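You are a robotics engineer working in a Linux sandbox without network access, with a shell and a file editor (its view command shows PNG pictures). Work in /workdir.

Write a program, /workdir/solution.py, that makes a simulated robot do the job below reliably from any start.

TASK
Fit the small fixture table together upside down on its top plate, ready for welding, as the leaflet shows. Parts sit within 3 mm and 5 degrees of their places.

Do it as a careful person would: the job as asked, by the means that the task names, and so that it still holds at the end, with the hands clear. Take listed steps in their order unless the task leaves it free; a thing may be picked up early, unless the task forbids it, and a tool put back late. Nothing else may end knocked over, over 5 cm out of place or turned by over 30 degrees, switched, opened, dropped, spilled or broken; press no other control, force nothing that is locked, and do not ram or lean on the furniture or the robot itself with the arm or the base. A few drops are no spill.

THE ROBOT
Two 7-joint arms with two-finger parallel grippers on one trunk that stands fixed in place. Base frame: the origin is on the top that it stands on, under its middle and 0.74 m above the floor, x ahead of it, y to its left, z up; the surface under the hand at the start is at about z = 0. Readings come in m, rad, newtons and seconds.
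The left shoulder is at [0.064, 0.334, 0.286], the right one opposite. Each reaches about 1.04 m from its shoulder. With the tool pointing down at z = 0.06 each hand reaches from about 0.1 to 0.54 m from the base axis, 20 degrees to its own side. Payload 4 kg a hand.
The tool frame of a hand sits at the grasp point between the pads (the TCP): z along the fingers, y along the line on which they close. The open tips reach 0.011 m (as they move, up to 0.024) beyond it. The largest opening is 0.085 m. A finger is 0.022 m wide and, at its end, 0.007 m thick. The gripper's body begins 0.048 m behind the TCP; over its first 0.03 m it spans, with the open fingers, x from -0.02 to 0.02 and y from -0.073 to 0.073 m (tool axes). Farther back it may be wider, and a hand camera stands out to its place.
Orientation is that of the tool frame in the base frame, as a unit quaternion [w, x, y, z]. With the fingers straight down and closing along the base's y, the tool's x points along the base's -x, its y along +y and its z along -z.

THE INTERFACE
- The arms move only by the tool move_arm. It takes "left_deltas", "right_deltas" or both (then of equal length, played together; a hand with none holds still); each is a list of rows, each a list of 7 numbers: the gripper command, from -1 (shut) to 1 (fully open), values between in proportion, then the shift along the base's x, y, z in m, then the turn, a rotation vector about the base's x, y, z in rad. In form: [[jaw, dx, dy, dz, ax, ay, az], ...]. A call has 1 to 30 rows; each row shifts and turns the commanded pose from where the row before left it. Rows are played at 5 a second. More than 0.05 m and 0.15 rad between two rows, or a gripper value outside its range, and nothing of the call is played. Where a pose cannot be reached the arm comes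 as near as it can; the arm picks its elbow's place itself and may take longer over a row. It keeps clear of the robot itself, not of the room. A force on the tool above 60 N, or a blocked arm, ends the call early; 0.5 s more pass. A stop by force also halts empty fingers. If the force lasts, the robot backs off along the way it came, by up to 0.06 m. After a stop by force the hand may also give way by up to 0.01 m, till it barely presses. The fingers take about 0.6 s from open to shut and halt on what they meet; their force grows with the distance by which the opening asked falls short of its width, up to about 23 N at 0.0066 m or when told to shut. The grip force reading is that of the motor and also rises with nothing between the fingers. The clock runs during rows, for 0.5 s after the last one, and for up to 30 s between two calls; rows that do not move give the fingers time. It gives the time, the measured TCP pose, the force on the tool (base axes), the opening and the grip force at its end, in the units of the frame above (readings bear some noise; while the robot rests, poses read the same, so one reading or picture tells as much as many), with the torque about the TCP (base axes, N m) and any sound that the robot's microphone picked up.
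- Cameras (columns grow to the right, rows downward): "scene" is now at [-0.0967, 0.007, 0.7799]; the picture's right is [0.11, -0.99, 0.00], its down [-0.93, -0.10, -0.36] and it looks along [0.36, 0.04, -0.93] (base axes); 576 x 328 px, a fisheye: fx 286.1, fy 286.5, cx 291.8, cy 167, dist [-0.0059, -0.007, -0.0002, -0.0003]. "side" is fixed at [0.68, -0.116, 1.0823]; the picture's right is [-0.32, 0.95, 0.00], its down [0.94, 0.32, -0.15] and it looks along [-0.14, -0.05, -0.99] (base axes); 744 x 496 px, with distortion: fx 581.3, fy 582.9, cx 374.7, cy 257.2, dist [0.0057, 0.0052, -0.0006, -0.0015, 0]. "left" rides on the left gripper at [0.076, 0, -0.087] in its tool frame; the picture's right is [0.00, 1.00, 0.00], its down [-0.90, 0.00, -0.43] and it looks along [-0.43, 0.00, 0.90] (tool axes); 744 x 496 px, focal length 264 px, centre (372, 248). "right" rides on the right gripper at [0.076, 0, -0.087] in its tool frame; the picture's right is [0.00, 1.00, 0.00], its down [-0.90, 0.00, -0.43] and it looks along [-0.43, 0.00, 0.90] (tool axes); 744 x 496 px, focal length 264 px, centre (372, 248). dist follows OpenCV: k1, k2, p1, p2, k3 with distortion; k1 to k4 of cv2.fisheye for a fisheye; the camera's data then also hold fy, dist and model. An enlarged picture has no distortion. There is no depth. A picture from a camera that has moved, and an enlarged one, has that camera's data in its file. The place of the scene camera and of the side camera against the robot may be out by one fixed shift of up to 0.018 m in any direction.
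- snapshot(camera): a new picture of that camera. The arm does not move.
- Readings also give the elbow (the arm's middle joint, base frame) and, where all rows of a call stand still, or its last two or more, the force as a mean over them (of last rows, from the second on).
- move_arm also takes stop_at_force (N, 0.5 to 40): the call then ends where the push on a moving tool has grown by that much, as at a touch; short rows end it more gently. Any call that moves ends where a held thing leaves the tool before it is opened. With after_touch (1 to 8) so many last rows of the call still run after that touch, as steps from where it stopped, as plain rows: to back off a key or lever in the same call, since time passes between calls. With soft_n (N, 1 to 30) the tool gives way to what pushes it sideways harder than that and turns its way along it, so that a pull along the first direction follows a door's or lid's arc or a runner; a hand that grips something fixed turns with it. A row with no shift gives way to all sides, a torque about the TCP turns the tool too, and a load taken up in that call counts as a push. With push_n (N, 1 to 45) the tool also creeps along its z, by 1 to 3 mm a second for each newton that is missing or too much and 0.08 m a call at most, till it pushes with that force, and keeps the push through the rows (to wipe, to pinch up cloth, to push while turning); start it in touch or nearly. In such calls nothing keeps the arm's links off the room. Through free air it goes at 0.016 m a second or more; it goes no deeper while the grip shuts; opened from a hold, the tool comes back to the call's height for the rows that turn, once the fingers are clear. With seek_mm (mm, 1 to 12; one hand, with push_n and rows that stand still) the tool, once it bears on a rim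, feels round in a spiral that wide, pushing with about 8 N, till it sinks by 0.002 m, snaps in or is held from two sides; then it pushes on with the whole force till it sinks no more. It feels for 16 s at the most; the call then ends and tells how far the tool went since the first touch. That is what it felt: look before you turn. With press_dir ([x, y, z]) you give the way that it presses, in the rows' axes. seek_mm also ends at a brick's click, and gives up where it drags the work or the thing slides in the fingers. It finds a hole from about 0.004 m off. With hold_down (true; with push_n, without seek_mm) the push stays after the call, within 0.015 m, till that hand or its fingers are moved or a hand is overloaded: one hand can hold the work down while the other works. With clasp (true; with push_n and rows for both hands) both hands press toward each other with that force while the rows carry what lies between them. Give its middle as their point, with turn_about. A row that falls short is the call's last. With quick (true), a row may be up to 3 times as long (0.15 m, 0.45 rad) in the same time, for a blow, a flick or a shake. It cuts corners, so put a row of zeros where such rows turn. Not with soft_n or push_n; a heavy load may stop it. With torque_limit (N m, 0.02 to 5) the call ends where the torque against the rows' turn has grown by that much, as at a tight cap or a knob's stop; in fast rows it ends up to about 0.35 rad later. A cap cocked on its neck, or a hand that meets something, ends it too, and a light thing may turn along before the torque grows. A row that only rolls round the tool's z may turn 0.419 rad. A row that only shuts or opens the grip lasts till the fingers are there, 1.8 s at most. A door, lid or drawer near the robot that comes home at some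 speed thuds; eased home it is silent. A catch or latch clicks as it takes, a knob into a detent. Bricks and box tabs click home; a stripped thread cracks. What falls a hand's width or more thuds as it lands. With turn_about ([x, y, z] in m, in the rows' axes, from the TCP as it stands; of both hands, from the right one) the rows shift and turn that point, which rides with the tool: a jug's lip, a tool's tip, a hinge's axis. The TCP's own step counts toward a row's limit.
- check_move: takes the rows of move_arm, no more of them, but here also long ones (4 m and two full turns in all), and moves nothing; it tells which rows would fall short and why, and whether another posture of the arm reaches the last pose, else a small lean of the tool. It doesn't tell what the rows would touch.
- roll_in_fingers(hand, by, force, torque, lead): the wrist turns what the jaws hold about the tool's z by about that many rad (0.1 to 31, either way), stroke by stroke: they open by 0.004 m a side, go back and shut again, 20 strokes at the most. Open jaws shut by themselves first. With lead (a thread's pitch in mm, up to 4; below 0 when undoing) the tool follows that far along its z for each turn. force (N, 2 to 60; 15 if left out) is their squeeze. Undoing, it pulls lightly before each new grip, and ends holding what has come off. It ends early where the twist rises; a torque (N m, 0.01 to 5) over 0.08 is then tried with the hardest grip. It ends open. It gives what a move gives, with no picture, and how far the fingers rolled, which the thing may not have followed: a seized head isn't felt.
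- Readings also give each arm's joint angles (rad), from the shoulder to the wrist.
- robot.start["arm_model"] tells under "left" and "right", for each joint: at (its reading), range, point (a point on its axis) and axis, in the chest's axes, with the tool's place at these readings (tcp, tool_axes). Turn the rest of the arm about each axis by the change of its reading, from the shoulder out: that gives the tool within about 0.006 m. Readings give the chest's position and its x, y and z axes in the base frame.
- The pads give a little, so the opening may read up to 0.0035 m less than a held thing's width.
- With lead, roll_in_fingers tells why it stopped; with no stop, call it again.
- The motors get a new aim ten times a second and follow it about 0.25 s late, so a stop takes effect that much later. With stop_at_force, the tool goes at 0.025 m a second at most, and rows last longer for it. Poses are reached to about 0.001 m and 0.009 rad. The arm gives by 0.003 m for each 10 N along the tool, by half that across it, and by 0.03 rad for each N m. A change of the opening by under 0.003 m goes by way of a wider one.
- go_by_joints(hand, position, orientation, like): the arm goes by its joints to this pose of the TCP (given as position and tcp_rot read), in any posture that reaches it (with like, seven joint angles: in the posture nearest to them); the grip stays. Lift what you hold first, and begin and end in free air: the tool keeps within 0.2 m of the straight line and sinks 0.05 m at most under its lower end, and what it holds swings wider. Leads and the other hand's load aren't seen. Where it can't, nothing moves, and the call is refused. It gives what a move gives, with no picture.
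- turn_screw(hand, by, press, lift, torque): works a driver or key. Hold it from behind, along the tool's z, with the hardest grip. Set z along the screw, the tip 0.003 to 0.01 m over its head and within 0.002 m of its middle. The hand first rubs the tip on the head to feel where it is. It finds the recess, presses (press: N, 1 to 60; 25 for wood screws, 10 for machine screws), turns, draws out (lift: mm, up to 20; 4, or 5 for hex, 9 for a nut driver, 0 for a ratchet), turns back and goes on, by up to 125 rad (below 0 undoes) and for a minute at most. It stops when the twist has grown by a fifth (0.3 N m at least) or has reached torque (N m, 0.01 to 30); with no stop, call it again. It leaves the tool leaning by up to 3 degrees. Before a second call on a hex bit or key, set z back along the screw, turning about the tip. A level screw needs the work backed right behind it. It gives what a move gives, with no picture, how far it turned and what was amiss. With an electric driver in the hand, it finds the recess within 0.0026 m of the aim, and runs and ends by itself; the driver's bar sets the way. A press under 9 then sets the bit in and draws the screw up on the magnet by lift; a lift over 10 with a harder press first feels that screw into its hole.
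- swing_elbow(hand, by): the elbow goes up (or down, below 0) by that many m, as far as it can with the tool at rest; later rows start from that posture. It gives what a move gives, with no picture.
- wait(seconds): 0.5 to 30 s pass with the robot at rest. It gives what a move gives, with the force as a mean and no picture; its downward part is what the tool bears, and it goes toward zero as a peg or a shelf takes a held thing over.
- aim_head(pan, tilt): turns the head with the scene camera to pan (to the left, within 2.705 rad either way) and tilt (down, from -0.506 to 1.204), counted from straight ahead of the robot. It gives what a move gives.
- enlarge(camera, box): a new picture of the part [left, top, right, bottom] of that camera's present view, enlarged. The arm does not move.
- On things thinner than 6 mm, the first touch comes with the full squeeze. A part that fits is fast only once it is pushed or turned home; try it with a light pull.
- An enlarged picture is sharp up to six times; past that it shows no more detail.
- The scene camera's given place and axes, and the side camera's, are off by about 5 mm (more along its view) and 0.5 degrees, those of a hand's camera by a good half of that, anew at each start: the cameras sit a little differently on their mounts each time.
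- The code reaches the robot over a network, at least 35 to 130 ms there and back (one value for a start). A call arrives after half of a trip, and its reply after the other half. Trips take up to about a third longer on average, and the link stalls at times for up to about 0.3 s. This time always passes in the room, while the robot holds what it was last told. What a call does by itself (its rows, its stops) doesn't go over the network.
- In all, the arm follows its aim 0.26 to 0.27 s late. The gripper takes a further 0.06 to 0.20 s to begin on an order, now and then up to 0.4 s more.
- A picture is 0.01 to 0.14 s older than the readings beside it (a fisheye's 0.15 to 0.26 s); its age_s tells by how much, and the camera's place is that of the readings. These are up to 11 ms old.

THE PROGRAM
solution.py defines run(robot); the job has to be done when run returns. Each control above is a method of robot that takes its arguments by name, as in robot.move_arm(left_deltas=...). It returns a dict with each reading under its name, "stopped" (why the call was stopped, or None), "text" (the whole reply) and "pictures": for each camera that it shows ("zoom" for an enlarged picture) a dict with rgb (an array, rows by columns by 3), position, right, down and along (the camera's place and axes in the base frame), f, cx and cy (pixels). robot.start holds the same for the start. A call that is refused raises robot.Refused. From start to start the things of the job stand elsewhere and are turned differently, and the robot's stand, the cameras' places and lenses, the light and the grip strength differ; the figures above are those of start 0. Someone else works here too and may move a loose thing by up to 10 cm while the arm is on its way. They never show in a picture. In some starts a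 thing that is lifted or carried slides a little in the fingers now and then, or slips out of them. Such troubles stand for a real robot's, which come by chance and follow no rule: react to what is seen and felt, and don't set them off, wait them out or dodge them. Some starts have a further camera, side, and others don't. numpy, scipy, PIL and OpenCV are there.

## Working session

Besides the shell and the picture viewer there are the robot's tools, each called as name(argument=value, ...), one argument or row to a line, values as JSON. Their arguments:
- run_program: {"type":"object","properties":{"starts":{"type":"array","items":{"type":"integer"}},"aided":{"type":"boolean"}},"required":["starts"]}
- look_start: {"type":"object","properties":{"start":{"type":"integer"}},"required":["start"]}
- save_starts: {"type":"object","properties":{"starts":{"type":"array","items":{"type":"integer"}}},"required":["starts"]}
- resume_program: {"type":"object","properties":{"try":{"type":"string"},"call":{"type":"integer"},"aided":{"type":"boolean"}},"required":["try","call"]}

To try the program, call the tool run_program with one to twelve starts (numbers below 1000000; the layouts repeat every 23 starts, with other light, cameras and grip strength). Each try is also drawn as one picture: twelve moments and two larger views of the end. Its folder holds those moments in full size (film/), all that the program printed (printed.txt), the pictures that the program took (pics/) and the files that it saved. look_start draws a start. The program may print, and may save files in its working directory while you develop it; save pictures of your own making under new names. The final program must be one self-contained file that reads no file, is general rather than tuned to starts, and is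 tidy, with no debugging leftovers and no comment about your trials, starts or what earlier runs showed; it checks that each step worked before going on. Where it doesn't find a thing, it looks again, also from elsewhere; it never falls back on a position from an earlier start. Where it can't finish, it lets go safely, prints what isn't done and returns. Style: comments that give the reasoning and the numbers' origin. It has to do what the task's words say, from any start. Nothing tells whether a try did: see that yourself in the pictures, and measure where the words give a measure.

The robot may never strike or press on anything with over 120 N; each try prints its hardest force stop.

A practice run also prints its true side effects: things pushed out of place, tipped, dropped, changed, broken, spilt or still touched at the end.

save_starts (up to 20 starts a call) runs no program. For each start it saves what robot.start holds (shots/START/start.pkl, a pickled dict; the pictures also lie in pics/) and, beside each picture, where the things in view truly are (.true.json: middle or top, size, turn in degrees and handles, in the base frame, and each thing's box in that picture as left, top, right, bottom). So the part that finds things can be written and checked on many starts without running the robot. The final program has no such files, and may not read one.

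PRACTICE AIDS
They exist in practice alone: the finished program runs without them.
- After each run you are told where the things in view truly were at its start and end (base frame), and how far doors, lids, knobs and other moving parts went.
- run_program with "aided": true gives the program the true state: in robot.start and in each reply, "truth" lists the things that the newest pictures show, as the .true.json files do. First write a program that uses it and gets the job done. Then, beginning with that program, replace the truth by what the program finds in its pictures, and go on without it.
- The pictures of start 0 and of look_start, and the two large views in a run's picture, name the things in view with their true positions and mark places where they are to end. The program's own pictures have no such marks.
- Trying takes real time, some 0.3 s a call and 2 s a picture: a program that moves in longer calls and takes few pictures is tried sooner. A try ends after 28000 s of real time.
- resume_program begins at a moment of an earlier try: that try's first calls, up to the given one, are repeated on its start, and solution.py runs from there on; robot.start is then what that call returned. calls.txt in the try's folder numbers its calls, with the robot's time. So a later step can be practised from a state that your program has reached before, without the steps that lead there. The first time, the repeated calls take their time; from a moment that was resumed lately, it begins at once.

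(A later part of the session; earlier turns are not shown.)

```bash
cd /workdir; cat dev/s/30_arm.py
```

```text
# ---------------------------------------------------------------- the arm

# The hand camera's mount, from the robot's description: place, then right, down and along.
CAMERA = Pose((0.076, 0, -0.087), np.array([(0, 1, 0), (-0.9028, 0, -0.4301), (-0.4301, 0, 0.9028)]).T)
UPPER, FORE, WRIST = 0.4209, 0.3144, 0.3095     # upper arm, forearm, and wrist's centre to TCP
SPAN = (0.267, 0.721)       # shoulder to wrist with the elbow a little inside its limits
BEND = 1.9                  # the same for the angle between forearm and hand
RECLINE = 0.2               # how far the upper arm may lean back: what is behind the robot is not seen
TWIST = 2.0                 # hand's turn from the arm's plane that leaves the last joint room to spare
BY_POST = 0.085             # how near the arm's plane may come to the head's post: half of both their widths
RAISED = {1: 0.02, 3: 1.0}  # shoulder and elbow angles with the upper arm upright and the hand over 0.5 m high
SHUT, OPEN = -1.0, 1.0


def jaw_for(width):
    return width / 0.0425 - 1


def down(yaw, lean=0.0):
    """Fingers down with the camera's side toward yaw; lean swings the tips toward that side."""
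    c, s = np.cos(yaw), np.sin(yaw)
    return np.array([[c, s, 0], [s, -c, 0], [0, 0, -1.0]]) @ turn((0, lean, 0))


def yaw_of(R):
    """The yaw from which the least tilt leads to this hand orientation."""
    return np.arctan2(R[0, 1] + R[1, 0], R[0, 0] - R[1, 1])


def raised(angles):
    return np.array([RAISED.get(joint, angle) for joint, angle in enumerate(angles)])


def shift_and_turn(start, end):
    return np.r_[end.p - start.p, rotvec(end.R @ start.R.T)]


class Arm:
    """Moves one hand by absolute poses, and keeps track of the pose last commanded (aim)."""

    def __init__(self, robot, side):
        self.robot, self.side = robot, side
        model = robot.start['arm_model'][side]
        chest = Pose(robot.start['chest position'], np.transpose(robot.start['chest axes']))
        self.zero, self.limits = np.array(model['at']), np.transpose(model['range'])
        self.points, self.axes = chest(model['point']), unit(np.array(model['axis']) @ chest.R.T)
        self.tool = chest @ Pose(model['tcp'], Rotation.from_matrix(np.transpose(model['tool_axes'])).as_matrix())
        self.shoulder = at_height(self.points[0], self.points[1, 2])
        self.jaw, self.correction = OPEN, np.zeros(6)
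        self.fence = None       # a pose whose +y side the wrist keeps out of
        self.take(robot.start)
        self.aim = self.pose

    def take(self, reply):
        w, x, y, z = reply[self.side + '_tcp_rot']
        self.pose = Pose(reply[self.side + '_position'], Rotation.from_quat([x, y, z, w]).as_matrix())
        self.elbow, self.force = np.array(reply[self.side + '_elbow']), np.array(reply[self.side + '_contact_force'])
        self.opening, self.angles = reply[self.side + '_opening'], np.array(reply[self.side + '_joint angles'])
        self.stopped = bool(reply.get('stopped')) or 'out of reach' in reply.get('text', '')

    def view(self):
        self.take(self.robot.wait(seconds=0.5))     # a picture is older than its camera's data: let the arm settle
        if np.linalg.norm(self.pose.p - self.aim.p) > 0.005:        # not the arm's own error, but left from a push
            self.own_up()
        picture = self.robot.snapshot(camera=self.side)['pictures'][self.side]
        return View(picture, self.correction, self.opening)

    # -- postures

    def forward(self, angles):
        """The tool's pose at these joint angles, and each joint's point and axis."""
        chain, points, axes = Pose(), [], []
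        for point, axis, angle in zip(self.points, self.axes, angles - self.zero):
            points.append(chain(point))
            axes.append(chain.R @ axis)
            chain = chain @ Pose(point, turn(angle * axis)) @ Pose(-point)
        return chain @ self.tool, np.array(points), np.array(axes)

    def elbow_up(self, goal):
        """Joint angles for the pose with the upper arm untwisted (damped least squares)."""
        free, solutions = [0, 1, 3, 4, 5, 6], []
        for roll in (-2, 0, 2):
            angles = np.array([self.azimuth(goal.p) * np.sign(self.axes[0, 2]), 0.5, 0, 1.4, 0, 1.2, roll])
            for _ in range(50):
                pose, points, axes = self.forward(angles)
                miss = shift_and_turn(pose, goal) * np.repeat((1, 0.3), 3)
                slopes = np.hstack([np.cross(axes, pose.p - points), 0.3 * axes])[free].T
                step = slopes.T @ np.linalg.solve(slopes @ slopes.T + 2e-4 * np.eye(6), miss)
                angles[free] += step / max(1, np.abs(step).max() / 0.4)
                angles = np.clip(angles, self.limits[0] + 0.02, self.limits[1] - 0.02)
            solutions.append((np.linalg.norm(miss), list(angles)))
        return np.array(min(solutions)[1])

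    def by_joints(self, angles, depth=0):
        """Goes to that posture. Where the robot finds no way that is straight enough, it goes in stages:
        by way of raised postures, in which all joints can turn high over the bench, and in halves of those."""
        pose = self.forward(angles)[0]
        x, y, z, w = Rotation.from_matrix(pose.R).as_quat().tolist()
        try:
            self.take(self.robot.go_by_joints(hand=self.side, position=pose.p.tolist(), orientation=[w, x, y, z],
                                              like=angles.tolist()))
        except self.robot.Refused:
            if depth > 3:
                raise
            stages = [(self.angles + angles) / 2] if depth else [raised(self.angles), raised(angles)]
            for stage in (*stages, angles):
                self.by_joints(stage, depth + 1)
        self.aim = self.pose

    def park(self):
        """Upper arm upright and the hand high: out of the head's view and of the other arm's way."""
        self.rise_to(self.pose.p[2] + 0.08)         # a move by joints may sink 0.05 m
        self.by_joints(raised([-0.15 * np.sign(self.shoulder[1] * self.axes[0, 2]), 0, 0, 0, 0, 0.7, 0]))

    def raise_elbow(self):
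        """The elbow drifts round the line from shoulder to wrist; swung far out it could meet a wall."""
        line, out = unit(self.pose((0, 0, -WRIST)) - self.shoulder), self.elbow - self.shoulder
        out = out - line * (line @ out)
        drop = np.linalg.norm(out) * np.hypot(line[0], line[1]) - out[2]
        if drop > 0.025:
            self.take(self.robot.swing_elbow(hand=self.side, by=float(drop)))

    # -- reach

    def azimuth(self, p):
        return bearing(p - self.shoulder)

    def reaches(self, pose):
        """Whether the arm takes the pose with its elbow up and its wrist neither over nor behind the shoulder."""
        wrist = pose.p - WRIST * pose.R[:, 2]
        line = wrist - self.shoulder
        span, out = np.linalg.norm(line), np.hypot(line[0], line[1])
        nearest = span if line[2] > 0 else out      # a wrist below the shoulder has to be able to rise past it
        if nearest < SPAN[0] or span > SPAN[1] or out < 0.12 or line[0] < -0.6 * out:
            return False
        past_post = self.shoulder + line * np.clip(-self.shoulder[:2] @ line[:2] / out ** 2, 0, 1)
        if np.hypot(*past_post[:2]) < BY_POST or (self.fence and (wrist - self.fence.p) @ self.fence.R[:, 1] > 0):
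            return False
        slope = np.arctan2(line[2], out)
        upper = slope + np.arccos((span ** 2 + UPPER ** 2 - FORE ** 2) / (2 * span * UPPER))
        fore = slope - np.arccos((span ** 2 + FORE ** 2 - UPPER ** 2) / (2 * span * FORE))
        bend = (np.cos(fore) * heading(bearing(line)) + np.sin(fore) * UP) @ pose.R[:, 2]
        return upper < np.pi / 2 + RECLINE and bend > np.cos(BEND)

    def twist(self, pose):
        return wrap(yaw_of(pose.R) - self.azimuth(pose((0, 0, -WRIST))))

    def within_reach(self, pose, about=None):
        """The pose, tilted about its TCP (or another point) as little as brings it within reach."""
        about = pose.p if about is None else about
        axis = unit(np.cross(UP, about - self.shoulder))
        for angle, sign in itertools.product(np.arange(0, 0.8, 0.01), (1, -1)):
            tilted = Pose(about, turn(sign * angle * axis)) @ (pose + -about)
            if self.reaches(tilted):
                return tilted
        return pose

    def facing(self, target, yaw, lean, distance, above):
        """The hand's pose that shows the target from that distance, above the picture's middle by that tangent."""
        pose = Pose(target, down(yaw, lean)) @ Pose(-CAMERA((0, -above * distance, distance)))
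        return self.within_reach(pose, target)

    # -- moves

    def move(self, poses, step=0.049, **options):
        """Straight from pose to pose in rows of at most step; tells whether it ran to the end."""
        rows = []
        for pose in poses:
            change = shift_and_turn(self.aim, pose)
            count = int(np.ceil(max(1, np.linalg.norm(change[:3]) / step, np.linalg.norm(change[3:]) / 0.149)))
            rows += [[float(self.jaw), *(change / count).tolist()]] * count
            self.aim = pose
        for first in range(0, len(rows), 30):
            self.take(self.robot.move_arm(**{self.side + '_deltas': rows[first:first + 30]}, **options))
            if self.stopped:
                self.aim = self.pose
                return False
        if 'push_n' in options:         # the push moves the commanded height by itself
            self.aim = Pose(at_height(self.aim.p, self.pose.p[2]), self.aim.R)
        return True

    def rise_to(self, height):
        goal = self.within_reach(Pose(at_height(self.aim.p, max(height, self.aim.p[2])), self.aim.R))
        if not self.move([goal], step=0.02):        # a call also ends where the fingers part from a thing
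            self.move([goal], step=0.02)

    def grip(self, jaw):
        self.jaw = jaw
        self.move([self.aim])

    def feel(self, pose, force=5):
        """Goes slowly toward the pose; tells whether it touched something on the way."""
        return not self.move([pose], step=0.005, stop_at_force=force)

    def rub(self, point, push):
        """Slides the hand level to over the point at 5 mm a second, pressing down with push."""
        goal = Pose(at_height(point, self.aim.p[2]), self.aim.R)
        return self.move([goal], step=0.001, push_n=push, press_dir=[0, 0, -1])

    def own_up(self):
        """Takes the measured pose as the commanded one, so that the next move makes up for the
        difference. Only after a slow move: a fast one leaves a lag that goes by itself."""
        self.aim = self.pose

    def legs(self, goal, height, via):
        """Lists of poses: up to the height, across by the points via (turning over the last), down to the goal.

        The yaw is counted from the arm's plane, so the hand never turns through its last joint's stop.
        """
        def state(pose):
            yaw, azimuth = yaw_of(pose.R), self.azimuth(pose((0, 0, -WRIST)))
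            return np.r_[pose.p, azimuth + wrap(yaw - azimuth), rotvec(down(yaw).T @ pose.R)]

        first, last = state(self.aim), state(goal)
        way = [first, first.copy(), last.copy(), last]
        for middle in way[1:3]:
            middle[2] = max(middle[2], height)
        stages = [(point, first[3]) for point in via] + [(point, last[3]) for point in via[-1:]]
        way[2:2] = [np.r_[point[:2], height, yaw, (first[4:] + last[4:]) / 2] for point, yaw in stages]
        legs = []
        for a, b in zip(way, way[1:]):
            count = np.ceil(max(np.linalg.norm(b[:3] - a[:3]) / 0.044, np.linalg.norm(b[3:] - a[3:]) / 0.13, 1))
            legs.append([self.within_reach(Pose(x[:3], down(x[3]) @ turn(x[4:])))
                         for x in np.linspace(a, b, 3 * int(count) + 1)])
        return legs

    def follow(self, legs, stride=3):
        """Goes along the legs if the robot says that it can from its present posture; tells whether it got there.

        Every so many poses make a row. Each leg's first row stands still, so that no corner is cut.
        """
        legs = [leg for leg in legs if np.abs(shift_and_turn(leg[0], leg[-1])).max() > 1e-6]
        poses = [pose for leg in legs for pose in leg[::stride]][1:] or [self.aim]
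        some = poses[::-(len(poses) // 31 + 1)][::-1]       # a check takes 30 rows at the most
        rows = [[float(self.jaw), *shift_and_turn(a, b).tolist()] for a, b in zip([self.aim, *some], some)]
        if 'would fall short' in self.robot.check_move(**{self.side + '_deltas': rows})['text']:
            return False
        if not self.move(poses):
            return False
        miss = shift_and_turn(self.pose, self.aim)
        return np.linalg.norm(miss[:3]) < 0.012 and np.linalg.norm(miss[3:]) < 0.08
```

```bash
cd /workdir; cat dev/s/40_plan.py
```

```text
# ---------------------------------------------------------------- planning

# The leaflet's steps 2 to 6: each part's place in the plate's axes. Seated ribs have their tabs
# 4 mm deep in the 5 mm plate; the frames stand on it, between the inner and the outer short rib.
PLACES = ([(LONG, level((0, s * y, 0.0185), 0)) for y in LONG_AT for s in (-1, 1)]
          + [(SHORT, level((s * x, 0, 0.0185), np.pi / 2)) for x in SHORT_AT for s in (-1, 1)]
          + [(FRAME, level((s * np.mean(SHORT_AT), 0, 0.06), np.pi / 2)) for s in (-1, 1)])
STANDS = {LONG: 0.024, SHORT: 0.024, FRAME: 0.0575}     # height of the middle, in a rack or on the bench
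MIDDLE = {LONG: 0.002, SHORT: 0.002, FRAME: 0.0425}     # the middle of the bar that is gripped, in own axes
# The TCP in the part's axes: 31 mm of a rib and all of a frame's bar lie between the pads. On ribs
# it is 8 mm toward the camera, whose weight then rests on the part's middle.
GRIP = {LONG: (0.008, 0, 0.013), SHORT: (0.008, 0, 0.013), FRAME: (0, 0, 0.0455)}
WIDE = {LONG: 0.021, SHORT: 0.021, FRAME: 0.051}        # opening to come down over a part
SLACK = 0.035       # a part that slides farther than this in the fingers has left them
SPARE = (0.0012, 0.0006, 0.0001)    # room round the hand: the arm's own error; less where nothing else is left
RUN_UP = 0.045      # the last of the way to a grip goes straight along the fingers
# What the hand fills above a rib while it takes or fits it, in the rib's axes.
HEADROOM = Shape('headroom', None, [(-0.05, 0.05, -0.068, 0.068, 0.06, 0.2)])

# kind: 'top', 'side', 'post' or 'face'; pose: the part as it will lie between the pads; tool: the TCP in
# its axes; start: the TCP before the fingers shut, with the opening width.
Grip = namedtuple('Grip', 'kind cost pose tool start width')
Plan = namedtuple('Plan', 'part grip goal')


def lies_flat(part):
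    return abs(part.pose.R[2, 1]) > 0.5


def same_place(a, b):
    """Whether two poses differ by no more than two measurements of a fallen part may: 4 mm and 4 degrees."""
    return (np.linalg.norm(a.p - b.p) < 0.004 and abs(a.R[:, 0] @ b.R[:, 0]) > 0.998
            and abs(a.R[2, 2] - b.R[2, 2]) < 0.3)


def rising(shape, pose):
    """A part on its way straight up from the pose, as far as a frame's bar."""
    return [Thing(shape, pose + rise * UP) for rise in np.arange(6) * 0.02]


def spine_of(part, lower=0.0):
    """Points along the middle of the part's bar, or that much lower."""
    return part.pose(np.linspace(-1, 1, 60)[:, None] * (part.shape.high[0], 0, 0) + (MIDDLE[part.shape] - lower) * UP)


class Scene:
    """What is known of the bench, and the choice of grips, ways and places on it."""

    def __init__(self, arm, plate):
        self.arm, self.plate = arm, plate
        self.loose, self.fitted = [], {}        # parts yet to fit; parts fitted, by their index in PLACES
        self.racks = {}
        self.fixed = [Thing(COLUMN, Pose(arm.shoulder * (1, s, 0))) for s in (-1, 1)] + [Thing(POST, Pose())]
        self.ground = []                        # the views that show where the bench is bare
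        self.misses = []                        # the kind of each grip that has missed, and the part's pose
        self.snags = []                         # poses into which a dragged rib would not go
        self.spare = SPARE[0]

    def parts(self, shape=None):
        return [part for part in (*self.loose, *self.fitted.values()) if shape in (None, part.shape)]

    def things(self, *but):
        return [thing for thing in (self.plate, *self.parts(), *self.racks.values(), *self.fixed) if thing not in but]

    def missing(self, shape):
        return sum(kind is shape for kind, _ in PLACES) - len(self.parts(shape))

    def forget(self, part):
        self.loose = [other for other in self.loose if other is not part]
        self.fitted = {index: other for index, other in self.fitted.items() if other is not part}

    def missed(self, part, kind=None):
        """How often a grip (of that kind) has missed the part as it lies now."""
        return sum(kind in (None, tried) and same_place(pose, part.pose) for tried, pose in self.misses)

    def place(self, index):
        return self.plate.pose @ PLACES[index][1]

    def move_plate(self, pose):
        """What is fitted moves with it."""
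        self.plate.pose = pose
        for index, part in self.fitted.items():
            part.pose = self.place(index)

    def slots(self, shape):
        return [self.racks[shape].pose @ Pose((0, y, STANDS[shape])) for y in SLOTS]

    def stands(self, part):
        """Whether a frame stands on the bench, or a rib in its rack (where it has 9 degrees of play)."""
        height, (pitch, _, upright) = part.pose.p[2], part.pose.R[2]
        if abs(height - STANDS[part.shape]) > 0.002 or abs(pitch) > 0.02 or upright < 0.975:
            return False
        return part.shape is FRAME or any(in_line(part.pose, slot, 0.006) for slot in self.slots(part.shape))

    def buried(self, part):
        """Whether the part cannot be there: with a third of its spine inside other things, with the foot of its
        bar through a rack's teeth, or with a corner well inside the bench."""
        inside = np.any([other.holds(spine_of(part)) for other in self.things(part) if other not in self.fixed], axis=0)
        return (inside.mean() > 0.33 or part.bounds()[0][2] < -0.006
                or any(rack.holds(spine_of(part, 0.014), 0.0015).any() for rack in self.racks.values()))

    def covered(self, part):
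        spine = spine_of(part)
        return any(other.meets(spine, spine + UP).min() < 1 for other in self.loose if other is not part)

    def settle(self, part):
        """Lays a part that is on its side onto what is under it, if that moves no point by over 4 mm.

        The pictures give its height and roll less well than the fingertips need them. It rests in that
        plane, of all that clear its supports, which is the lowest at its middle.
        """
        shape, pose = part.shape, part.pose
        side = np.sign(pose.R[2, 1])
        face = np.array([(x, -side * shape.high[1], z) for (x0, x1), _, (z0, z1) in shape.boxes
                         for x in np.arange(x0 + 0.0015, x1, 0.003) for z in np.linspace(z0 + 0.0015, z1 - 0.0015, 6)])
        above = pose(face) + 0.004 * UP
        free = np.min([other.meets(above, above * (1, 1, 0)) for other in self.things(part)], axis=0)
        terms = np.column_stack([np.ones(len(face)), face[:, 0], face[:, 2]])
        gaps = np.where(free > 0, free, 1) * above[:, 2] - 0.004        # what starts inside a thing is beside it
        sink = linprog([-1, 0, -MIDDLE[shape]], A_ub=terms, b_ub=gaps, bounds=(None, None)).x
        if sink is not None and np.abs(terms @ sink).max() < 0.004:
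            part.pose = (pose + -sink[0] * UP).nudged([0, 0, 0, side * sink[2], 0, -side * sink[1]])

    def room(self, thing, *but, enough=0.03):
        """The least gap between the thing and all else. Tall things get 4 mm more: they meet the
        hand's body and wrist, whose places are less sure than the fingers'."""
        gaps = [thing.gap(other, enough + 0.004) - 0.004 * (other.shape in (FRAME, LEAFLET))
                for other in self.things(*but)]
        return min(thing.bounds()[0][2], *gaps)

    def hand_fits(self, width, pose, *but):
        """Whether the hand can come to the pose along its fingers."""
        return all(self.room(Thing(hand_shape(width), pose @ Pose(-back * UP)), *but, enough=0.002) > self.spare
                   for back in np.linspace(0, RUN_UP, 4))

    # -- ways

    def route(self, goal, load, floor):
        """The lowest way for the hand that passes everything by 10 mm; failing that, the roomiest.

        load is the held part in tool axes, or None. It is taken to hang as low as a slide could leave it,
        and may be turned over the plate, where its ends have the most room. What is too tall to be
        passed over is passed by way of the plate.
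        """
        arm, hand = self.arm, hand_shape(round(max(self.arm.opening, 0.0425 * (self.arm.jaw + 1)), 3))
        vias = [[]]
        if load and abs(wrap(yaw_of(goal.R) - yaw_of(arm.aim.R))) > 0.3:
            along = heading(yaw_of(arm.aim.R))
            points = [self.plate.pose((0, y, 0)) for y in (0, -0.03, 0.03)]
            vias += [[p] for p in points] + [[arm.aim.p + along * (along @ (p - arm.aim.p)), p] for p in points]
        best, found, heights = 0.001, None, np.arange(max(floor, min(arm.aim.p[2], goal.p[2])), 0.45, 0.015)
        for height, via in [*itertools.product(heights, vias), *itertools.product(heights, [[self.plate.pose.p]])]:
            legs, gap = arm.legs(goal, height, via), 0.01
            for pose in itertools.chain(*legs[1:-1]):
                gap = min(gap, self.room(Thing(hand, pose), enough=0.01))
                if load:
                    gap = min(gap, self.room(Thing(load.shape, pose @ load.pose + (0.01 - SLACK) * UP), enough=0.01))
                if gap <= best:
                    break
            else:
                best, found = gap + 1e-4, legs
                if best > 0.01:
                    break
        return found

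    # -- grips

    def top_grips(self, part):
        """Grips on the two faces, from the top edge.

        A lean in the part's plane keeps the pads flat on it and brings near and far places within reach.
        A rib may also be tipped by the shutting fingers: within its play if it stands in the rack, and by
        up to 40 degrees if it lies with its top edge free, so that one finger gets under it. Where
        something lies close beside an upright rib, the fingers may stay higher.
        """
        shape, pose, pivot = part.shape, part.pose, -0.016
        leans, tips, racked = np.arange(-0.4, 0.41, 0.05), [0], shape is not FRAME and self.stands(part)
        if racked:
            pivot, tips = COMB_TOP - 0.003 - STANDS[shape], np.arange(-0.15, 0.151, 0.01)
            pose = level(pose((0, 0, pivot)), bearing(pose.R[:, 0])) + -pivot * UP
        elif shape is not FRAME:
            leans, tips = leans[::2], np.arange(-0.7, 0.71, 0.1)
        rises = (0,) if shape is FRAME or lies_flat(part) else (0, 0.011, 0.019)
        for end, lean, tip, rise in itertools.product(ENDWISE, leans, tips, rises):
            tipped = pose @ end @ rolled(tip, pivot)
            # A steep scoop is 6 mm shallower, or the lower finger would meet the bench under the rack.
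            tool = Pose(GRIP[shape], down(0, lean)) + max(rise, 0.006 * (abs(tip) > 0.45)) * UP
            width = round(WIDE[shape] + 0.013 * abs(tip), 3)
            edge = (tipped.inverse() @ part.pose)((0, 0, shape.high[2]))[1]
            aside = np.sign(edge) * max(0, abs(edge) - (width / 2 - shape.high[1] - 0.002))
            cost = 2 * abs(lean) + 10 * abs(tip) + 20 * max(0, abs(tip) - 0.12) * racked + 400 * rise
            yield Grip('top', cost, tipped, tool, tipped @ (tool + (0, aside, 0)), width)

    def side_grips(self, part):
        """Grips across the bar of a part that lies on its side; on a rib only the fingertips get hold."""
        shape = part.shape
        if shape is FRAME:
            sizes, tips, shifts = ((0.051, 0.025), (0.041, 0.024), (0.041, 0.015)), 0.2, (0, -0.025, 0.025)
        else:       # the shifts stay clear of the tabs
            sizes, tips, shifts = ((0.044, 0.002), (0.041, 0.002)), 0.1, (0, -0.03, 0.03) if shape is LONG else (0,)
        leans, tips = np.arange(-3, 4) / 10, np.arange(-2, 3) * tips
        for end, rank, lean, tip, shift in itertools.product(ENDWISE, range(len(sizes)), leans, tips, shifts):
            width, bite = sizes[rank]       # the opening, and how far the tips reach past the upper face
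            tipped = part.pose @ end @ rolled(tip, MIDDLE[shape])
            side = np.copysign(1, tipped.R[2, 1])
            tool = Pose((shift, side * (shape.high[1] - bite + tip_length(width)), MIDDLE[shape]),
                        turn((-side * np.pi / 2, 0, 0)) @ down(0, lean))
            cost = 6 * abs(lean) + 10 * abs(tip) + 40 * abs(shift) + 1.2 * rank
            yield Grip('side', cost, tipped, tool, tipped @ tool, width)

    def post_grips(self, frame):
        """Grips across one post, leaning about halfway between its length and its face: a frame that stands
        on its head can be laid down so. They are shallow enough for the tips to stay off the bench then."""
        for end, x, lean in itertools.product(ENDWISE, (-POST_AT, POST_AT), (0.65, 0.8, 0.95)):
            pose = frame.pose @ end
            tool = Pose((x, -0.013, -0.02), turn(-np.pi / 2 * UP) @ turn((0, -lean, 0)))
            yield Grip('post', 2 * abs(lean - 0.8), pose, tool, pose @ tool, WIDE[FRAME])

    def face_grips(self, rib):
        """The two fingertips 4 mm over a flat rib's face, and 50 mm apart along it so that it keeps its bearing."""
        for end, lean, shift in itertools.product(ENDWISE, np.arange(-5, 6) / 10, (0, -0.008, 0.008)):
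            pose = rib.pose @ end
            side = np.sign(pose.R[2, 1])
            tip = Pose((0, 0.006 * side, MIDDLE[rib.shape] + shift),
                       turn((-side * np.pi / 2, 0, 0)) @ down(np.pi / 2, lean))
            tool = tip @ Pose((0.011 * np.sign(lean), 0, -tip_length(0.05)))     # leaning, its lower edge touches
            yield Grip('face', 6 * abs(lean) + 100 * abs(shift), pose, tool, pose @ tool, 0.05)

    def grips(self, part, kind):
        return getattr(self, kind + '_grips')(part)

    def can_take(self, part, grip, *but):
        """Whether the hand gets to the grip, at most 56 degrees from upright, without touching anything.
        What has missed twice is not tried again."""
        return (grip.start.R[2, 2] < -0.56 and self.arm.reaches(grip.start) and self.missed(part, grip.kind) < 2
                and self.arm.reaches(grip.pose @ grip.tool + 0.02 * UP)
                and self.hand_fits(grip.width, grip.start, part, *but)
                and Thing(hand_shape(grip.width, True), grip.start).gap(part, 0.002) > 0.001)

    def edges_free(self, part, pose, *but):
        """Whether the part, lying flat at that pose, would have room for an easy grip across its bar."""
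        moved = Thing(part.shape, pose)
        return any(self.can_take(moved, grip, part, *but) for grip in self.side_grips(moved) if grip.cost < 3)

    def plan(self, part, grips, goals, *but):
        """The first of the goals that one of the grips can take the part to, with the easiest such grip."""
        arm, grips = self.arm, sorted(grips, key=lambda grip: grip.cost)
        above = [other.shape for other in self.over(part, part.pose + 0.02 * UP, *but)]
        if part.shape is not FRAME and FRAME in above:
            return None         # in rising, the rib would overturn the frame
        grips = list(itertools.dropwhile(lambda grip: not self.can_take(part, grip, *but), grips))
        can_take = functools.cache(lambda k: self.can_take(part, grips[k], *but))
        for goal in goals if grips else ():
            if self.over(part, goal, *but):
                continue
            options = []
            for (k, grip), end in itertools.product(enumerate(grips), ENDWISE):
                put = goal @ end @ grip.tool
                if put.R[2, 2] < 0.05 and arm.reaches(put) and arm.reaches(put + 0.04 * UP):
                    twists = np.abs([arm.twist(grip.start), arm.twist(put), arm.twist(Pose(put.p, grip.start.R))])
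                    options.append((grip.cost + 0.1 * twists.sum() + 5 * max(0, twists.max() - TWIST), k, goal @ end))
            for _, k, end in sorted(options, key=lambda option: option[0]):
                if can_take(k) and self.hand_fits(grips[k].width, end @ grips[k].tool, part, *but):
                    return Plan(part, grips[k], end)
        return None

    # -- places

    def over(self, part, pose, *but):
        """The other loose parts that are at that pose of the part or over it; frames also if they are close by."""
        way = rising(part.shape, pose + 0.002 * UP)     # clear of what it would lie on
        return [other for other in self.loose if other not in (part, *but)
                and min(thing.gap(other, 0.005) for thing in way) < (0.004 if other.shape is FRAME else 0.001)]

    def in_the_way(self, thing, margin):
        """Whether the thing is where the hand will be for one of the ribs that are left, or over one of them."""
        ribs = [part for part in self.loose if part.shape is not FRAME]
        poses = [self.place(index) for index, (shape, _) in enumerate(PLACES)
                 if index not in self.fitted and shape is not FRAME] + [rib.pose for rib in ribs if not lies_flat(rib)]
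        needed = [Thing(HEADROOM, pose) for pose in poses]
        if thing.shape is FRAME:
            needed += [other for rib in ribs for other in rising(rib.shape, rib.pose + 0.02 * UP)]
        return any(other.gap(thing) < margin for other in needed)

    def bare(self, points):
        """Which of the points were seen to be on the bench's wood."""
        return np.any([view.shows(points) & (view.read(view.wood, view.project(points)) > 0.5)
                       for view in self.ground], axis=0)

    def spots(self, part, *but, flat=False):
        """Poses in which a frame can stand, or any part lie flat, on bare bench and in nobody's way; the nearest
        first. A long rib also has room along the plate's middle."""
        flat = flat or part.shape is not FRAME
        length, width, height = part.shape.high[[0, 2, 1]] if flat else part.shape.high
        stance, width = Pose(height * UP) @ rolled(flat * np.pi / 2), max(0.032, width - 0.005)
        on_plate = Thing(part.shape, self.plate.pose @ Pose(PLATE.high[2] * UP) @ stance)
        if part.shape is LONG and all(on_plate.gap(other) > 0.02 for other in self.things(part, self.plate, *but)):
            yield on_plate.pose
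        steps, base = np.arange(-0.45, 0.451, 0.015), bearing(self.plate.pose.R[:, 0])
        x, y, yaw = (grid.ravel() for grid in np.meshgrid(steps, steps, base + np.arange(6 + 6 * flat) * np.pi / 6))
        middle = np.column_stack([part.pose.p[0] + x, part.pose.p[1] + y, np.zeros(len(x))])
        along, across = (np.column_stack([np.cos(a), np.sin(a), np.zeros(len(a))]) for a in (yaw, yaw + np.pi / 2))
        keep = np.argsort(np.hypot(x, y) + 0.015 * np.abs(wrap(2 * (yaw - bearing(part.pose.R[:, 0])))))
        for a, b in itertools.product((-1.03, -0.5, 0.5, 1.03), (-1, 1)):       # all round its foot
            points = middle[keep] + a * length * along[keep] + b * width * across[keep]
            keep = keep[self.bare(points)]
        for k in keep:
            spot = Thing(part.shape, level(middle[k], yaw[k]) @ stance)
            if (self.arm.reaches(Pose(spot.pose(GRIP[part.shape]), down(0))) and not self.in_the_way(spot, 0.014)
                    and all(spot.gap(other) > 0.02 for other in self.things(part, *but))):
                yield spot.pose

    def homes(self, part):
        """Where a part can wait upright: a frame on the bench, a rib in its rack next to the others."""
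        if part.shape is FRAME:
            return self.spots(part)
        return sorted(self.slots(part.shape), key=lambda slot: -np.linalg.norm(slot.p - self.plate.pose.p))

    def beds(self, rib, goal, *but):
        """Poses in which a rib can lie flat on a rack's combs and be scooped up from there."""
        for rack, y, way, side in itertools.product(self.racks.values(), (0, 0.022, 0.04, 0.05), (-1, 1), (-1, 1)):
            bed = Thing(rib.shape, rack.pose @ Pose((0, way * y, COMB_TOP + 0.002)) @ rolled(side * np.pi / 2))
            if (all(bed.gap(other) > 0.009 for other in self.things(rib, rack, *but))
                    and self.plan(bed, self.top_grips(bed), [goal], rib, *but)):
                yield bed.pose

    def drags(self, rib, *but):
        """The straight ways, as lists of poses, along which a flat rib can be dragged.

        Only the bench's wood holds it less than the fingertips do, so there are none for a rib on the plate
        (with its middle 7 mm high) or on a rack. 3 mm higher, it is clear of what it lies on but not of the
        plate's rim or a rail. Far from where it lies, the bench has to have been seen under it.
        """
        if rib.pose.p[2] > 0.0065:
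            return

        def free(pose):
            near = np.linalg.norm(pose.p - rib.pose.p) < 0.06
            return (all(Thing(rib.shape, pose + 0.003 * UP).gap(other, 0.001) > 0 for other in self.things(rib, *but))
                    and not any(same_place(pose, snag) for snag in self.snags)
                    and (near or self.bare(spine_of(Thing(rib.shape, pose))).mean() > 0.7))

        along = heading(bearing(rib.pose.R[:, 0]))
        for side, slant in filter(any, itertools.product((-1, 1, 0), (0, -2, 2))):
            way = side * np.cross(UP, along) + slant * along
            poses = (rib.pose + far * way for far in np.arange(0.004, 0.06 if side else 0.12, 0.002))
            yield list(itertools.takewhile(free, poses))

    def clearings(self, rib, *but):
        """Poses to which a flat rib can be dragged so that the fingers get at both its edges.

        Along each way the middle of the first good stretch is taken; long stretches come first.
        """
        stretches = [list(itertools.islice((pose for pose in way if self.edges_free(rib, pose, *but)), 7))
                     for way in self.drags(rib, *but)]
        stretches = sorted(filter(None, stretches),
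                           key=lambda stretch: (-min(len(stretch), 5), np.linalg.norm(stretch[0].p - rib.pose.p)))
        return [stretch[len(stretch) // 2] for stretch in stretches]

    # -- what to do next

    def plan_aside(self, part, *reserved):
        """A plan to get a part out of the way, and clear of the reserved things: upright if it can be, else flat."""
        def clear(poses):
            return (pose for pose in poses if not same_place(pose, part.pose)
                    and all(Thing(part.shape, pose).gap(thing) > 0.02 for thing in reserved))

        plan = self.plan(part, self.top_grips(part), clear(self.homes(part)))
        if plan or not lies_flat(part):
            return plan
        return self.plan(part, self.side_grips(part), clear(self.spots(part)))

    def plan_flat(self, frame, *but):
        """A plan to lay a frame, whose bar cannot be got at, down where it can."""
        spots = (pose for pose in self.spots(frame, *but, flat=True)
                 if not same_place(pose, frame.pose) and self.edges_free(frame, pose, *but))
        return self.plan(frame, self.post_grips(frame), spots, *but)

    def plan_toward(self, part, goal, *but):
        """A plan to take the part to the goal, or else a step toward a lie in which its top can be gripped."""
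        blocking = self.over(part, goal, *but)
        plan = self.plan(part, self.top_grips(part), [goal], *but, *blocking)
        if part.shape is FRAME and not plan:
            return self.plan(part, self.side_grips(part), self.spots(part, *but), *but) or self.plan_flat(part, *but)
        if plan or not lies_flat(part):
            return None if blocking else plan
        if not any(self.can_take(part, grip, *but) for grip in self.side_grips(part)):
            return self.plan(part, self.face_grips(part), self.clearings(part, *but), *but)
        plan = self.plan(part, self.side_grips(part), self.beds(part, goal, *but), *but)
        # While the racks have no room for a bed it waits, but not where the work would box it in.
        if not plan and any(part.gap(other) < 0.002 for other in (self.plate, *self.parts()) if other is not part):
            plan = self.plan(part, self.side_grips(part), self.spots(part, *but), *but)
        return plan if plan and not same_place(plan.goal, part.pose) else None

    def next_plan(self, index):
        """The next move toward filling that place."""
        shape, goal = PLACES[index][0], self.place(index)
        for frame in self.loose if shape is not FRAME else ():
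            if frame.shape is FRAME and (not self.stands(frame) or self.in_the_way(frame, 0.006)):
                plan = self.plan_aside(frame) or self.plan_flat(frame)
                if plan:
                    return plan

        def order(part):        # uncovered parts first, of those the fallen ones, then the nearest
            return self.covered(part), self.stands(part), np.linalg.norm(part.pose.p - self.plate.pose.p)

        parts = sorted((part for part in self.loose if part.shape is shape), key=order)
        drags = []              # a dragged rib may not follow, so these come second
        for plan in filter(None, (self.plan_toward(part, goal) for part in parts)):
            if plan.grip.kind != 'face':
                return plan
            drags.append(plan)
        if drags:
            return drags[0]
        # Another part may lie on the place, or too close for the fingers: then that one has to go first.
        movable = self.loose + [part for part in self.fitted.values() if part.shape is shape]
        for part, other in sorted(itertools.product(parts, movable), key=lambda pair: pair[0].gap(pair[1], 0.1)):
            wish = other is not part and self.plan_toward(part, goal, other)
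            if wish:
                hand = hand_shape(wish.grip.width)
                plan = self.plan_aside(other, Thing(shape, wish.goal), Thing(hand, wish.grip.start),
                                       Thing(hand, wish.goal @ wish.grip.tool))
                if plan:
                    return plan
        # The last resort is to drag a fallen rib as far as it goes, toward the plate: it will lie differently then.
        for rib in self.loose:
            if rib.shape is not FRAME and lies_flat(rib):
                ends = sorted((way[-1] for way in self.drags(rib) if len(way) > 5),
                              key=lambda end: np.linalg.norm(end.p - self.plate.pose.p))
                plan = self.plan(rib, self.face_grips(rib), ends)
                if plan:
                    return plan
        return None
```

```bash
cd /workdir; sed -n 1,380p dev/s/50_job.py
```

```text
# ---------------------------------------------------------------- the job

ENTRY = {LONG: 0.004, SHORT: 0.036, FRAME: 0.036}       # how far above its seat a part first meets others
LOOSE = {LONG: 0.008, SHORT: 0.008, FRAME: 0.035}       # opening that only keeps it from toppling
# Where a part can rest level, in the axes of its place: a long rib with half of each tab past its slot,
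# the others on top of the ribs.
REST = {LONG: (0.012, 0), SHORT: (0.01, 0.01), FRAME: (0.01, 0.01)}

# How far a pose may be off in a fit (shifts, then turns, in the thing's own axes).
ON_BENCH = (0.02, 0.02, 1e-4, 1e-4, 1e-4, 0.1)
UPRIGHT = (0.01, 0.01, 3e-4, 0.003, 0.002, 0.05)
RACKED = (0.01, 0.01, 3e-4, 0.05, 0.002, 0.05)
STANDING = {LONG: RACKED, SHORT: RACKED, FRAME: UPRIGHT}
SEATED = (0.002, 0.002, 0.004, 0.03, 0.03, 0.01)
ANYHOW = (0.01, 0.01, 0.01, 0.3, 0.1, 0.1)
GOOD = 0.6          # share of a thing's edges that must match; shadows and faint edges take up to a third
SURE = 0.75         # a share that a wrong pose does not reach

# Views of the plate that tell its pose and the hand camera's mount apart: opposite yaws show the mount's
# shift, two heights its tilt, and the two from over the plate's ends its roll. For each: the target
# along the plate, the share of a half turn, and the lean, distance and above of Arm.facing.
CALIBRATION = ((0, 0, 0.35, 0.42, 0), (-0.18, 0, 0.15, 0.4, 0.3), (0.18, 0, 0.15, 0.4, 0.3), (0, 1, 0.35, 0.42, 0),
               (0, 0.8, 0.2, 0.24, 0), (0, 0.4, 0.1, 0.2, 0), (0, 0, 0.2, 0.24, 0))
SKIM = 0.005        # a frame lifted by this much is off the bench, for all that the arm gives
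HIGH = 0.29         # a TCP at this height is clear of all on the bench, known or not


class GiveUp(Exception):
    """The job cannot go on."""


class NoWay(GiveUp):
    """The hand does not get to a pose."""


class Dropped(Exception):
    """The part is not between the fingers."""


def leaflet_in(views, known):
    """The leaflet, placed so that in all views together its sheet covers the most paper and the least wood.

    What an outline encloses is summed along it, from a table of each picture's running sums.
    None if there is no such sheet within 0.6 m of the first known thing.
    """
    tables = []
    for view in views:
        shown = (view.clear > 0) & ~np.any([view.cover(thing) for thing in known], axis=0)
        tables.append(cv2.integral(np.where(view.paper, 1, -0.1 - 0.9 * view.wood) * shown / view.f ** 2))

    def covered(x):
        c, s = np.cos(x[..., 2:]), np.sin(x[..., 2:])
        a, b, z = SHEET.T
        points = np.stack(np.broadcast_arrays(x[..., :1] + c * a - s * b, x[..., 1:2] + s * a + c * b, z), -1)
        total = 0
        for view, table in zip(views, tables):
            u, v = np.moveaxis(np.clip(view.project(points) + 0.5, 0, view.clear.shape[::-1]), -1, 0)
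            between, onward = (u + np.roll(u, -1, -1)) / 2, np.roll(v, -1, -1)
            sums = [map_coordinates(table, [row, between], order=1).sum(-1) for row in (v, onward)]
            total += (sums[1] - sums[0]) * np.sign((between * (onward - v)).sum(-1))
        return total

    steps = np.arange(-0.6, 0.61, 0.05)
    seeds = np.array(list(itertools.product(steps, steps, np.arange(18) * np.pi / 9))) + at_height(known[0].pose.p, 0)
    best = min((minimize(lambda x: -covered(x), x, method='Nelder-Mead', tol=1e-4,
                         options={'initial_simplex': np.vstack([x, x + np.diag([0.03, 0.03, 0.2])])})
                for x in seeds[np.argsort(-covered(seeds))[:12]]), key=lambda result: result.fun)
    return Thing(LEAFLET, level(at_height(best.x, 0), best.x[2])) if -best.fun > 0.1 else None


def plate_poses(view, around, radius):
    """Rough poses of the plate near a point. Where a frame or a finger hides the bench, it may or may not be;
    and as its holes repeat every 50 mm, a plate that is half hidden may be that far from the likeliest pose."""
    layer = np.where(view.clear, np.maximum(view.mask['steel'], 0.5 * view.mask['red']), 0.5)
    poses = view.bars(PLATE, PLATE.high[2], around, radius, 3, layer)
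    poses += [pose @ Pose((shift, 0, 0)) for pose in poses[:1] for shift in (-0.05, 0.05)]
    return [pose for pose in poses if view.shows([pose.p]).all()]


def plate_in(view, around, radius):
    """The bare plate as one camera sees it, whose own place may be off by 20 mm; None if it is not there."""
    plates = [Thing(PLATE, pose) for pose in plate_poses(view, around, radius)]
    matches = [fit(plate, [view], [], [0.02] * 5 + [0.1], 0.01).overall for plate in plates]
    return plates[np.argmax(matches)] if max(matches, default=0) > GOOD else None


def like(pose, other):
    """The pose, turned end for end if that brings it nearer to the other."""
    return pose @ ENDWISE[int(pose.R[:, 0] @ other.R[:, 0] < 0)]


class Job:
    def __init__(self, robot):
        self.robot, self.arm, self.scene = robot, None, None
        self.held = self.in_hand = None         # the part in the fingers; its pose in tool axes

    # -- going and looking

    def travel(self, goal, floor=0.0):
        arm = self.arm
        for again in (False, True):
            if again:       # a joint would come to its stop, or something was met: rise and take the usual posture
                arm.rise_to(HIGH + 0.04)
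                arm.by_joints(arm.elbow_up(arm.within_reach(Pose(at_height(goal.p, HIGH + 0.04), goal.R))))
                self.check_hold()
            legs = self.scene.route(goal, self.held and Thing(self.held.shape, self.in_hand), floor)
            arrived = legs and arm.follow(legs)
            self.check_hold()
            if arrived:
                return
        raise NoWay('the hand finds no way to where it has to go')

    def look(self, target, yaws, lean, distance, above=0.3, floor=0.0):
        """A list with one view of the target, from farther off where there is no room; empty if none can be had."""
        arm = self.arm
        arm.jaw = OPEN      # open fingers leave the picture's middle free
        for farther, yaw in itertools.product(np.arange(0, 0.2, 0.03), yaws):
            pose = arm.facing(target, yaw, lean, distance + farther, above)
            if (arm.reaches(pose) and abs(arm.twist(pose)) < 2.6 and pose.p[2] > floor
                    and self.scene.room(Thing(hand_shape(0.085), pose)) > 0.02 and self.scene.route(pose, None, floor)):
                with contextlib.suppress(NoWay):
                    self.travel(pose, floor)
                    arm.raise_elbow()
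                    return [arm.view()]
        return []

    def crosswise(self, pose):
        """The hand's two yaws that lay a thing's length across the picture, the less twisted one first."""
        azimuth = self.arm.azimuth(pose.p)
        twist = wrap(2 * (bearing(pose.R[:, 0]) + np.pi / 2 - azimuth)) / 2
        return azimuth + twist, azimuth + twist - np.copysign(np.pi, twist)

    def both_sides(self, pose, floor=0.0):
        """Two views of a long thing, from 20 degrees to either side of it."""
        yaws = self.crosswise(pose)
        return self.look(pose.p, yaws, -0.2, 0.27, floor=floor) + self.look(pose.p, yaws, 0.5, 0.27, floor=floor)

    def over_plate(self):
        """Two views straight down from points diagonally apart, which together show the height of every edge."""
        pose = self.scene.plate.pose
        targets = sorted(pose([(-0.06, -0.03, 0), (0.06, 0.03, 0)]), key=lambda p: np.linalg.norm(p - self.arm.aim.p))
        return [view for target in targets for view in self.look(target, self.crosswise(pose), 0.03, 0.3, 0.42)]

    def look_down(self, target):
        """A view of the bench for some 0.3 m round the target, from above the frames."""
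        return self.look(target, self.crosswise(Pose(target, self.scene.plate.pose.R)), 0.2, 0.38, floor=0.2)

    def head_view(self, pan, tilt):
        """The middle of the fisheye's picture, enlarged to be rid of its distortion."""
        self.robot.aim_head(pan=pan, tilt=tilt)
        return View(self.robot.enlarge(camera='scene', box=[132, 7, 452, 327])['pictures']['zoom'])

    # -- finding things

    def find_plate(self):
        """Finds the plate with the head, then measures it with the nearer hand. Gives the head's view and
        the hand's high ones."""
        arms = [Arm(self.robot, side) for side in ('left', 'right')]
        for arm in arms:
            arm.park()
        for pan, tilt in ((0, 1.1), (0.5, 1.0), (-0.5, 1.0), (0, 0.8)):
            head = self.head_view(pan, tilt)
            plate = plate_in(head, 0.45 * heading(pan), 0.45)
            if not plate:
                continue
            rough = plate.pose
            arm = self.arm = min(arms, key=lambda arm: np.linalg.norm(arm.shoulder - rough.p))
            self.scene = Scene(arm, plate)
            arm.by_joints(arm.elbow_up(Pose(at_height(rough.p, HIGH + 0.04), down(arm.azimuth(rough.p), 0.3))))
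            wide = self.calibrate()
            # The head's own error is taken out by making it agree about the plate. It is under 50 mm,
            # so a greater difference means that the plate has been moved meanwhile.
            if wide and np.linalg.norm(plate.pose.p - rough.p) < 0.05:
                head.camera = plate.pose @ like(rough, plate.pose).inverse() @ head.camera
                return head, wide
            arm.park()
        raise GiveUp('the plate was not found')

    def survey(self):
        """Finds the plate, the leaflet (which is to be kept clear of) and the ten parts."""
        head, wide = self.find_plate()
        arm, scene, plate = self.arm, self.scene, self.scene.plate
        scene.ground = wide + [head]
        # When the head looked, the upper arms stood upright on their columns.
        robot = [Thing(part.shape, part.pose + z * UP) for part in scene.fixed for z in (0, COLUMN.high[2])]
        leaflet = leaflet_in(scene.ground, [plate, *robot])
        if leaflet:
            scene.fixed.append(leaflet)
            if leaflet.pose.inverse()(plate.pose.p)[1] < 0:     # the easel may well stand before a wall
                arm.fence = leaflet.pose @ Pose((0, LEAFLET.high[1], 0))
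        for shape in (FRAME, LONG, SHORT):
            self.find_standing(shape, wide)

    def calibrate(self):
        """Measures the plate and the hand camera's mount. Gives the high views, which show the bench all round."""
        arm, plate, views = self.arm, self.scene.plate, []
        near, far = self.crosswise(plate.pose)
        for shift, share, lean, distance, above in CALIBRATION:
            first, yaw = not views, near + share * (far - near)
            views += self.look(plate.pose((shift, 0, 0)), [yaw], lean, distance, above, HIGH * (distance > 0.3))
            if first and views:
                found = plate_in(views[0], plate.pose.p, 0.15) or plate
                plate.pose = level(at_height(found.pose.p, PLATE.high[2]), bearing(found.pose.R[:, 0]))
        if len(views) < 5:
            return None
        fit(plate, views, [], ON_BENCH, 0.01, calibrate=True)
        if min(fit(plate, views, [], ON_BENCH, 0.003, calibrate=True)) < GOOD + 0.1:
            return None
        error = views[0].given.inverse() @ views[0].camera
        arm.correction = np.r_[error.p, rotvec(error.R)]
        return [view for view in views if view.camera.p[2] > 0.3]

    def measure(self, part, views, give, reach=0.006):
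        """Fits a part that is roughly known; gives the share of its edges that match, where its ends
        and notches, which are few and less sure, count for a third."""
        if not views:
            return 0
        others = self.scene.things(part)
        fit(part, views, others, give, reach)
        slid, results = slide(part, views, others, 0.025), []
        for pose in [slid] + [part.pose] * int(np.linalg.norm(slid.p - part.pose.p) > 0.002):
            part.pose = pose
            _, lengthwise, cross = fit(part, views, others, give, 0.003)
            results.append((min((2 * lengthwise + cross) / 3, cross + 0.25), part.pose))
        match, part.pose = max(results, key=lambda result: result[0])
        if part.shape in MIDDLE and match > GOOD and lies_flat(part):
            self.scene.settle(part)
        return 0 if part.shape in MIDDLE and self.scene.buried(part) else match

    def measure_from(self, poses, part, views):
        """Measures the part from each of the poses on, and leaves it where it matches best.

        A rib may have dropped into a slot of its rack. Its edge shows two lines 4 mm apart and a fit may
        catch the wrong one, so that much aside is tried too.
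        """
        if part.shape is not FRAME:
            poses = poses + [slot for slot in self.scene.slots(part.shape) if in_line(part.pose, slot, 0.025)]
        hops = 0.004 * np.array([(0, 0, 0), (0, 1, 0), (0, -1, 0), (0, 0, 1), (0, 0, -1)])
        for reach in (0.008, 0.002):
            results = []
            for part.pose in poses:
                results.append((self.measure(part, views, ANYHOW, reach), part.pose))
            match, part.pose = max(results, key=lambda result: result[0])
            poses = [part.pose @ Pose(hop) for hop in hops]
        return match

    def measure_anew(self, part, views):
        """Whether a part is found near where it was. A knock may leave it leaning: a rib by 23 degrees in slots."""
        poses = [part.pose @ rolled(angle, part.shape.low[2]) for angle in (0, -0.2, 0.2, -0.4, 0.4)]
        return self.measure(part, views, ANYHOW, 0.003) > SURE + 0.1 or self.measure_from(poses, part, views) > GOOD

    def add_standing(self, shape, view, around, radius, views):
        """Adds parts of that shape, as they are laid out: frames singly, ribs as a row in their rack.
        They are sought in the view, and measured in the views."""
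        scene = self.scene
        model, offsets, height = (FRAME, [0], 0.1) if shape is FRAME else (ROW[shape], SLOTS, 0.026)

        def free(thing):
            return all(thing.gap(other) > 0.003 for other in scene.things())

        for pose in view.bars(shape, height, around, radius, 12) if scene.missing(shape) else ():
            trials = [Thing(model, Pose(at_height(pose.p, STANDS[shape]), pose.R) @ Pose((0, -y, 0))) for y in offsets]
            matches = [free(trial) and self.measure(trial, views, UPRIGHT) for trial in trials]
            best = trials[np.argmax(matches)]
            if max(matches) > GOOD and free(best):
                scene.loose += [Thing(shape, best.pose @ Pose((0, y, 0))) for y in offsets]
                if shape is not FRAME:
                    foot = level(at_height(best.pose.p, 0), bearing(best.pose.R[:, 0]))
                    scene.racks[shape] = Thing(RACK[shape], foot)
                if not scene.missing(shape):
                    return

    def stops(self, around):
        """Points to look down at, one after the other: the given one, then a ring round it."""
        return [at_height(around, 0)] + [at_height(around, 0) + 0.25 * heading(k * np.pi / 3) for k in range(6)]

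    def find_standing(self, shape, wide):
        """Finds all parts of that shape in the views at hand; failing that, in new ones from elsewhere."""
        scene = self.scene
        for view in scene.ground:
            self.add_standing(shape, view, scene.plate.pose.p, 0.48, wide)
        for target in self.stops(scene.plate.pose.p):
            if scene.missing(shape):
                for view in self.look(target, [self.arm.azimuth(target)], 0.3, 0.42, floor=HIGH):
                    self.add_standing(shape, view, target, 0.3, [view])
        if scene.missing(shape):
            raise GiveUp(f'a {shape.name} was not found')

    def track_plate(self, views):
        """Measures the plate anew, for it is loose: where it was or, failing that, up to 0.15 m from there."""
        scene, plate = self.scene, self.scene.plate
        before, others = plate.pose, scene.things(plate)
        if self.held:
            others.append(Thing(self.held.shape, self.arm.pose @ self.in_hand))

        def tried(pose, reach):
            scene.move_plate(like(pose, before))
            return fit(plate, views, others, ON_BENCH, reach).overall, plate.pose

        best, found = tried(before, 0.004) if views else (0, before)
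        for view in views if best < SURE else ():
            match, pose = max((tried(pose, 0.01) for pose in plate_poses(view, before.p, 0.15)),
                              key=lambda result: result[0], default=(0, before))
            if match > best + 0.1:      # only a clearly better match is taken for a move
                best, found = match, pose
        scene.move_plate(found if best > GOOD else before)
        return best > GOOD

    def at_place(self, part, index):
        """Whether the part is at that place: the job allows 3 mm and 5 degrees, and less is asked here.
        It cannot lie deeper than its seat, so such a reading counts less."""
        place = self.scene.place(index)
        off = place.inverse() @ like(part.pose, place)
        shift = np.linalg.norm([*off.p[:2], max(off.p[2], -off.p[2] / 3)])
        return part.shape is PLACES[index][0] and shift < 0.0025 and np.linalg.norm(rotvec(off.R)) < np.radians(4.5)

    def note(self, part):
        """Enters a part that has been measured: as fitted if it is at an open place, else as loose."""
        scene = self.scene
        scene.forget(part)
        for index in range(len(PLACES)):
            if index not in scene.fitted and self.at_place(part, index):
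                scene.fitted[index], part.pose = part, scene.place(index)
                return
        scene.loose.append(part)

    def doubted(self, part, views):
        """Whether the views show enough of where the part is believed to be, and disagree with that."""
        others, trial = self.scene.things(part), Thing(part.shape, part.pose)
        views = [view for view in map(View.lit, views) if len(view.outline(part, others)[0]) >= 40]
        if not views:
            return False
        for index, other in self.scene.fitted.items():
            if other is part:
                return fit(trial, views, others, SEATED, 0.003).overall < GOOD or not self.at_place(trial, index)
        match = fit(trial, views, others, ANYHOW, 0.003).overall
        return match < GOOD - 0.1 or np.linalg.norm(trial.pose.p - part.pose.p) > 0.015

    def check_parts(self, views):
        """Looks more closely at each part that the views cast doubt on, and forgets one that has gone."""
        scene = self.scene
        for part in scene.parts():
            if self.doubted(part, views):
                close = self.both_sides(part.pose, 0.15)
                if part not in scene.loose and close and not self.doubted(part, close):
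                    continue
                if self.measure_anew(part, close):
                    self.note(part)
                else:
                    scene.forget(part)

    def check_work(self):
        """Sees that the plate and all parts are where they are believed to be, if need be from farther round."""
        views = self.over_plate()
        for target in self.stops(self.scene.plate.pose.p):
            if self.track_plate(views):
                break
            views = self.look_down(target)
        self.check_parts(views)

    def rough_poses(self, shape, view, around):
        layer = view.unexplained(shape, self.scene.things())
        return [pose for height in ((0.025, 0.09) if shape is FRAME else (0.025,))
                for pose in view.bars(shape, height, around, 0.3, 3, layer)
                if not any(thing.holds([pose.p]) for thing in self.scene.fixed)]

    def lie_of(self, shape, pose, views):
        """The best match, and the part, for one that lies roughly along that pose in whatever roll."""
        layers = [view.unexplained(shape, self.scene.things()) for view in views]
        line = centre_line(views, layers, pose, shape, 0.01)
        poses = [line @ rolled(k * np.pi / 9) @ Pose(-MIDDLE[shape] * UP) for k in range(-8, 10)]
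        if shape is not FRAME:      # of an upright rib, little but the top edge may stand out
            layers = [layer * view.ridges(np.linalg.norm(view.camera.p - pose.p)) for view, layer in zip(views, layers)]
            line = centre_line(views, layers, pose, shape, 0.0015)
        poses += [line @ rolled(angle) @ Pose(-shape.high[2] * UP) for angle in (0, -0.2, 0.2, -0.4, 0.4, -0.7, 0.7)]
        part = Thing(shape, pose)
        return self.measure_from(poses, part, views), part

    def add_fallen(self, shape, view, around):
        """Adds a part of that shape in whatever way it lies: roughly from the view, then from both its sides.
```

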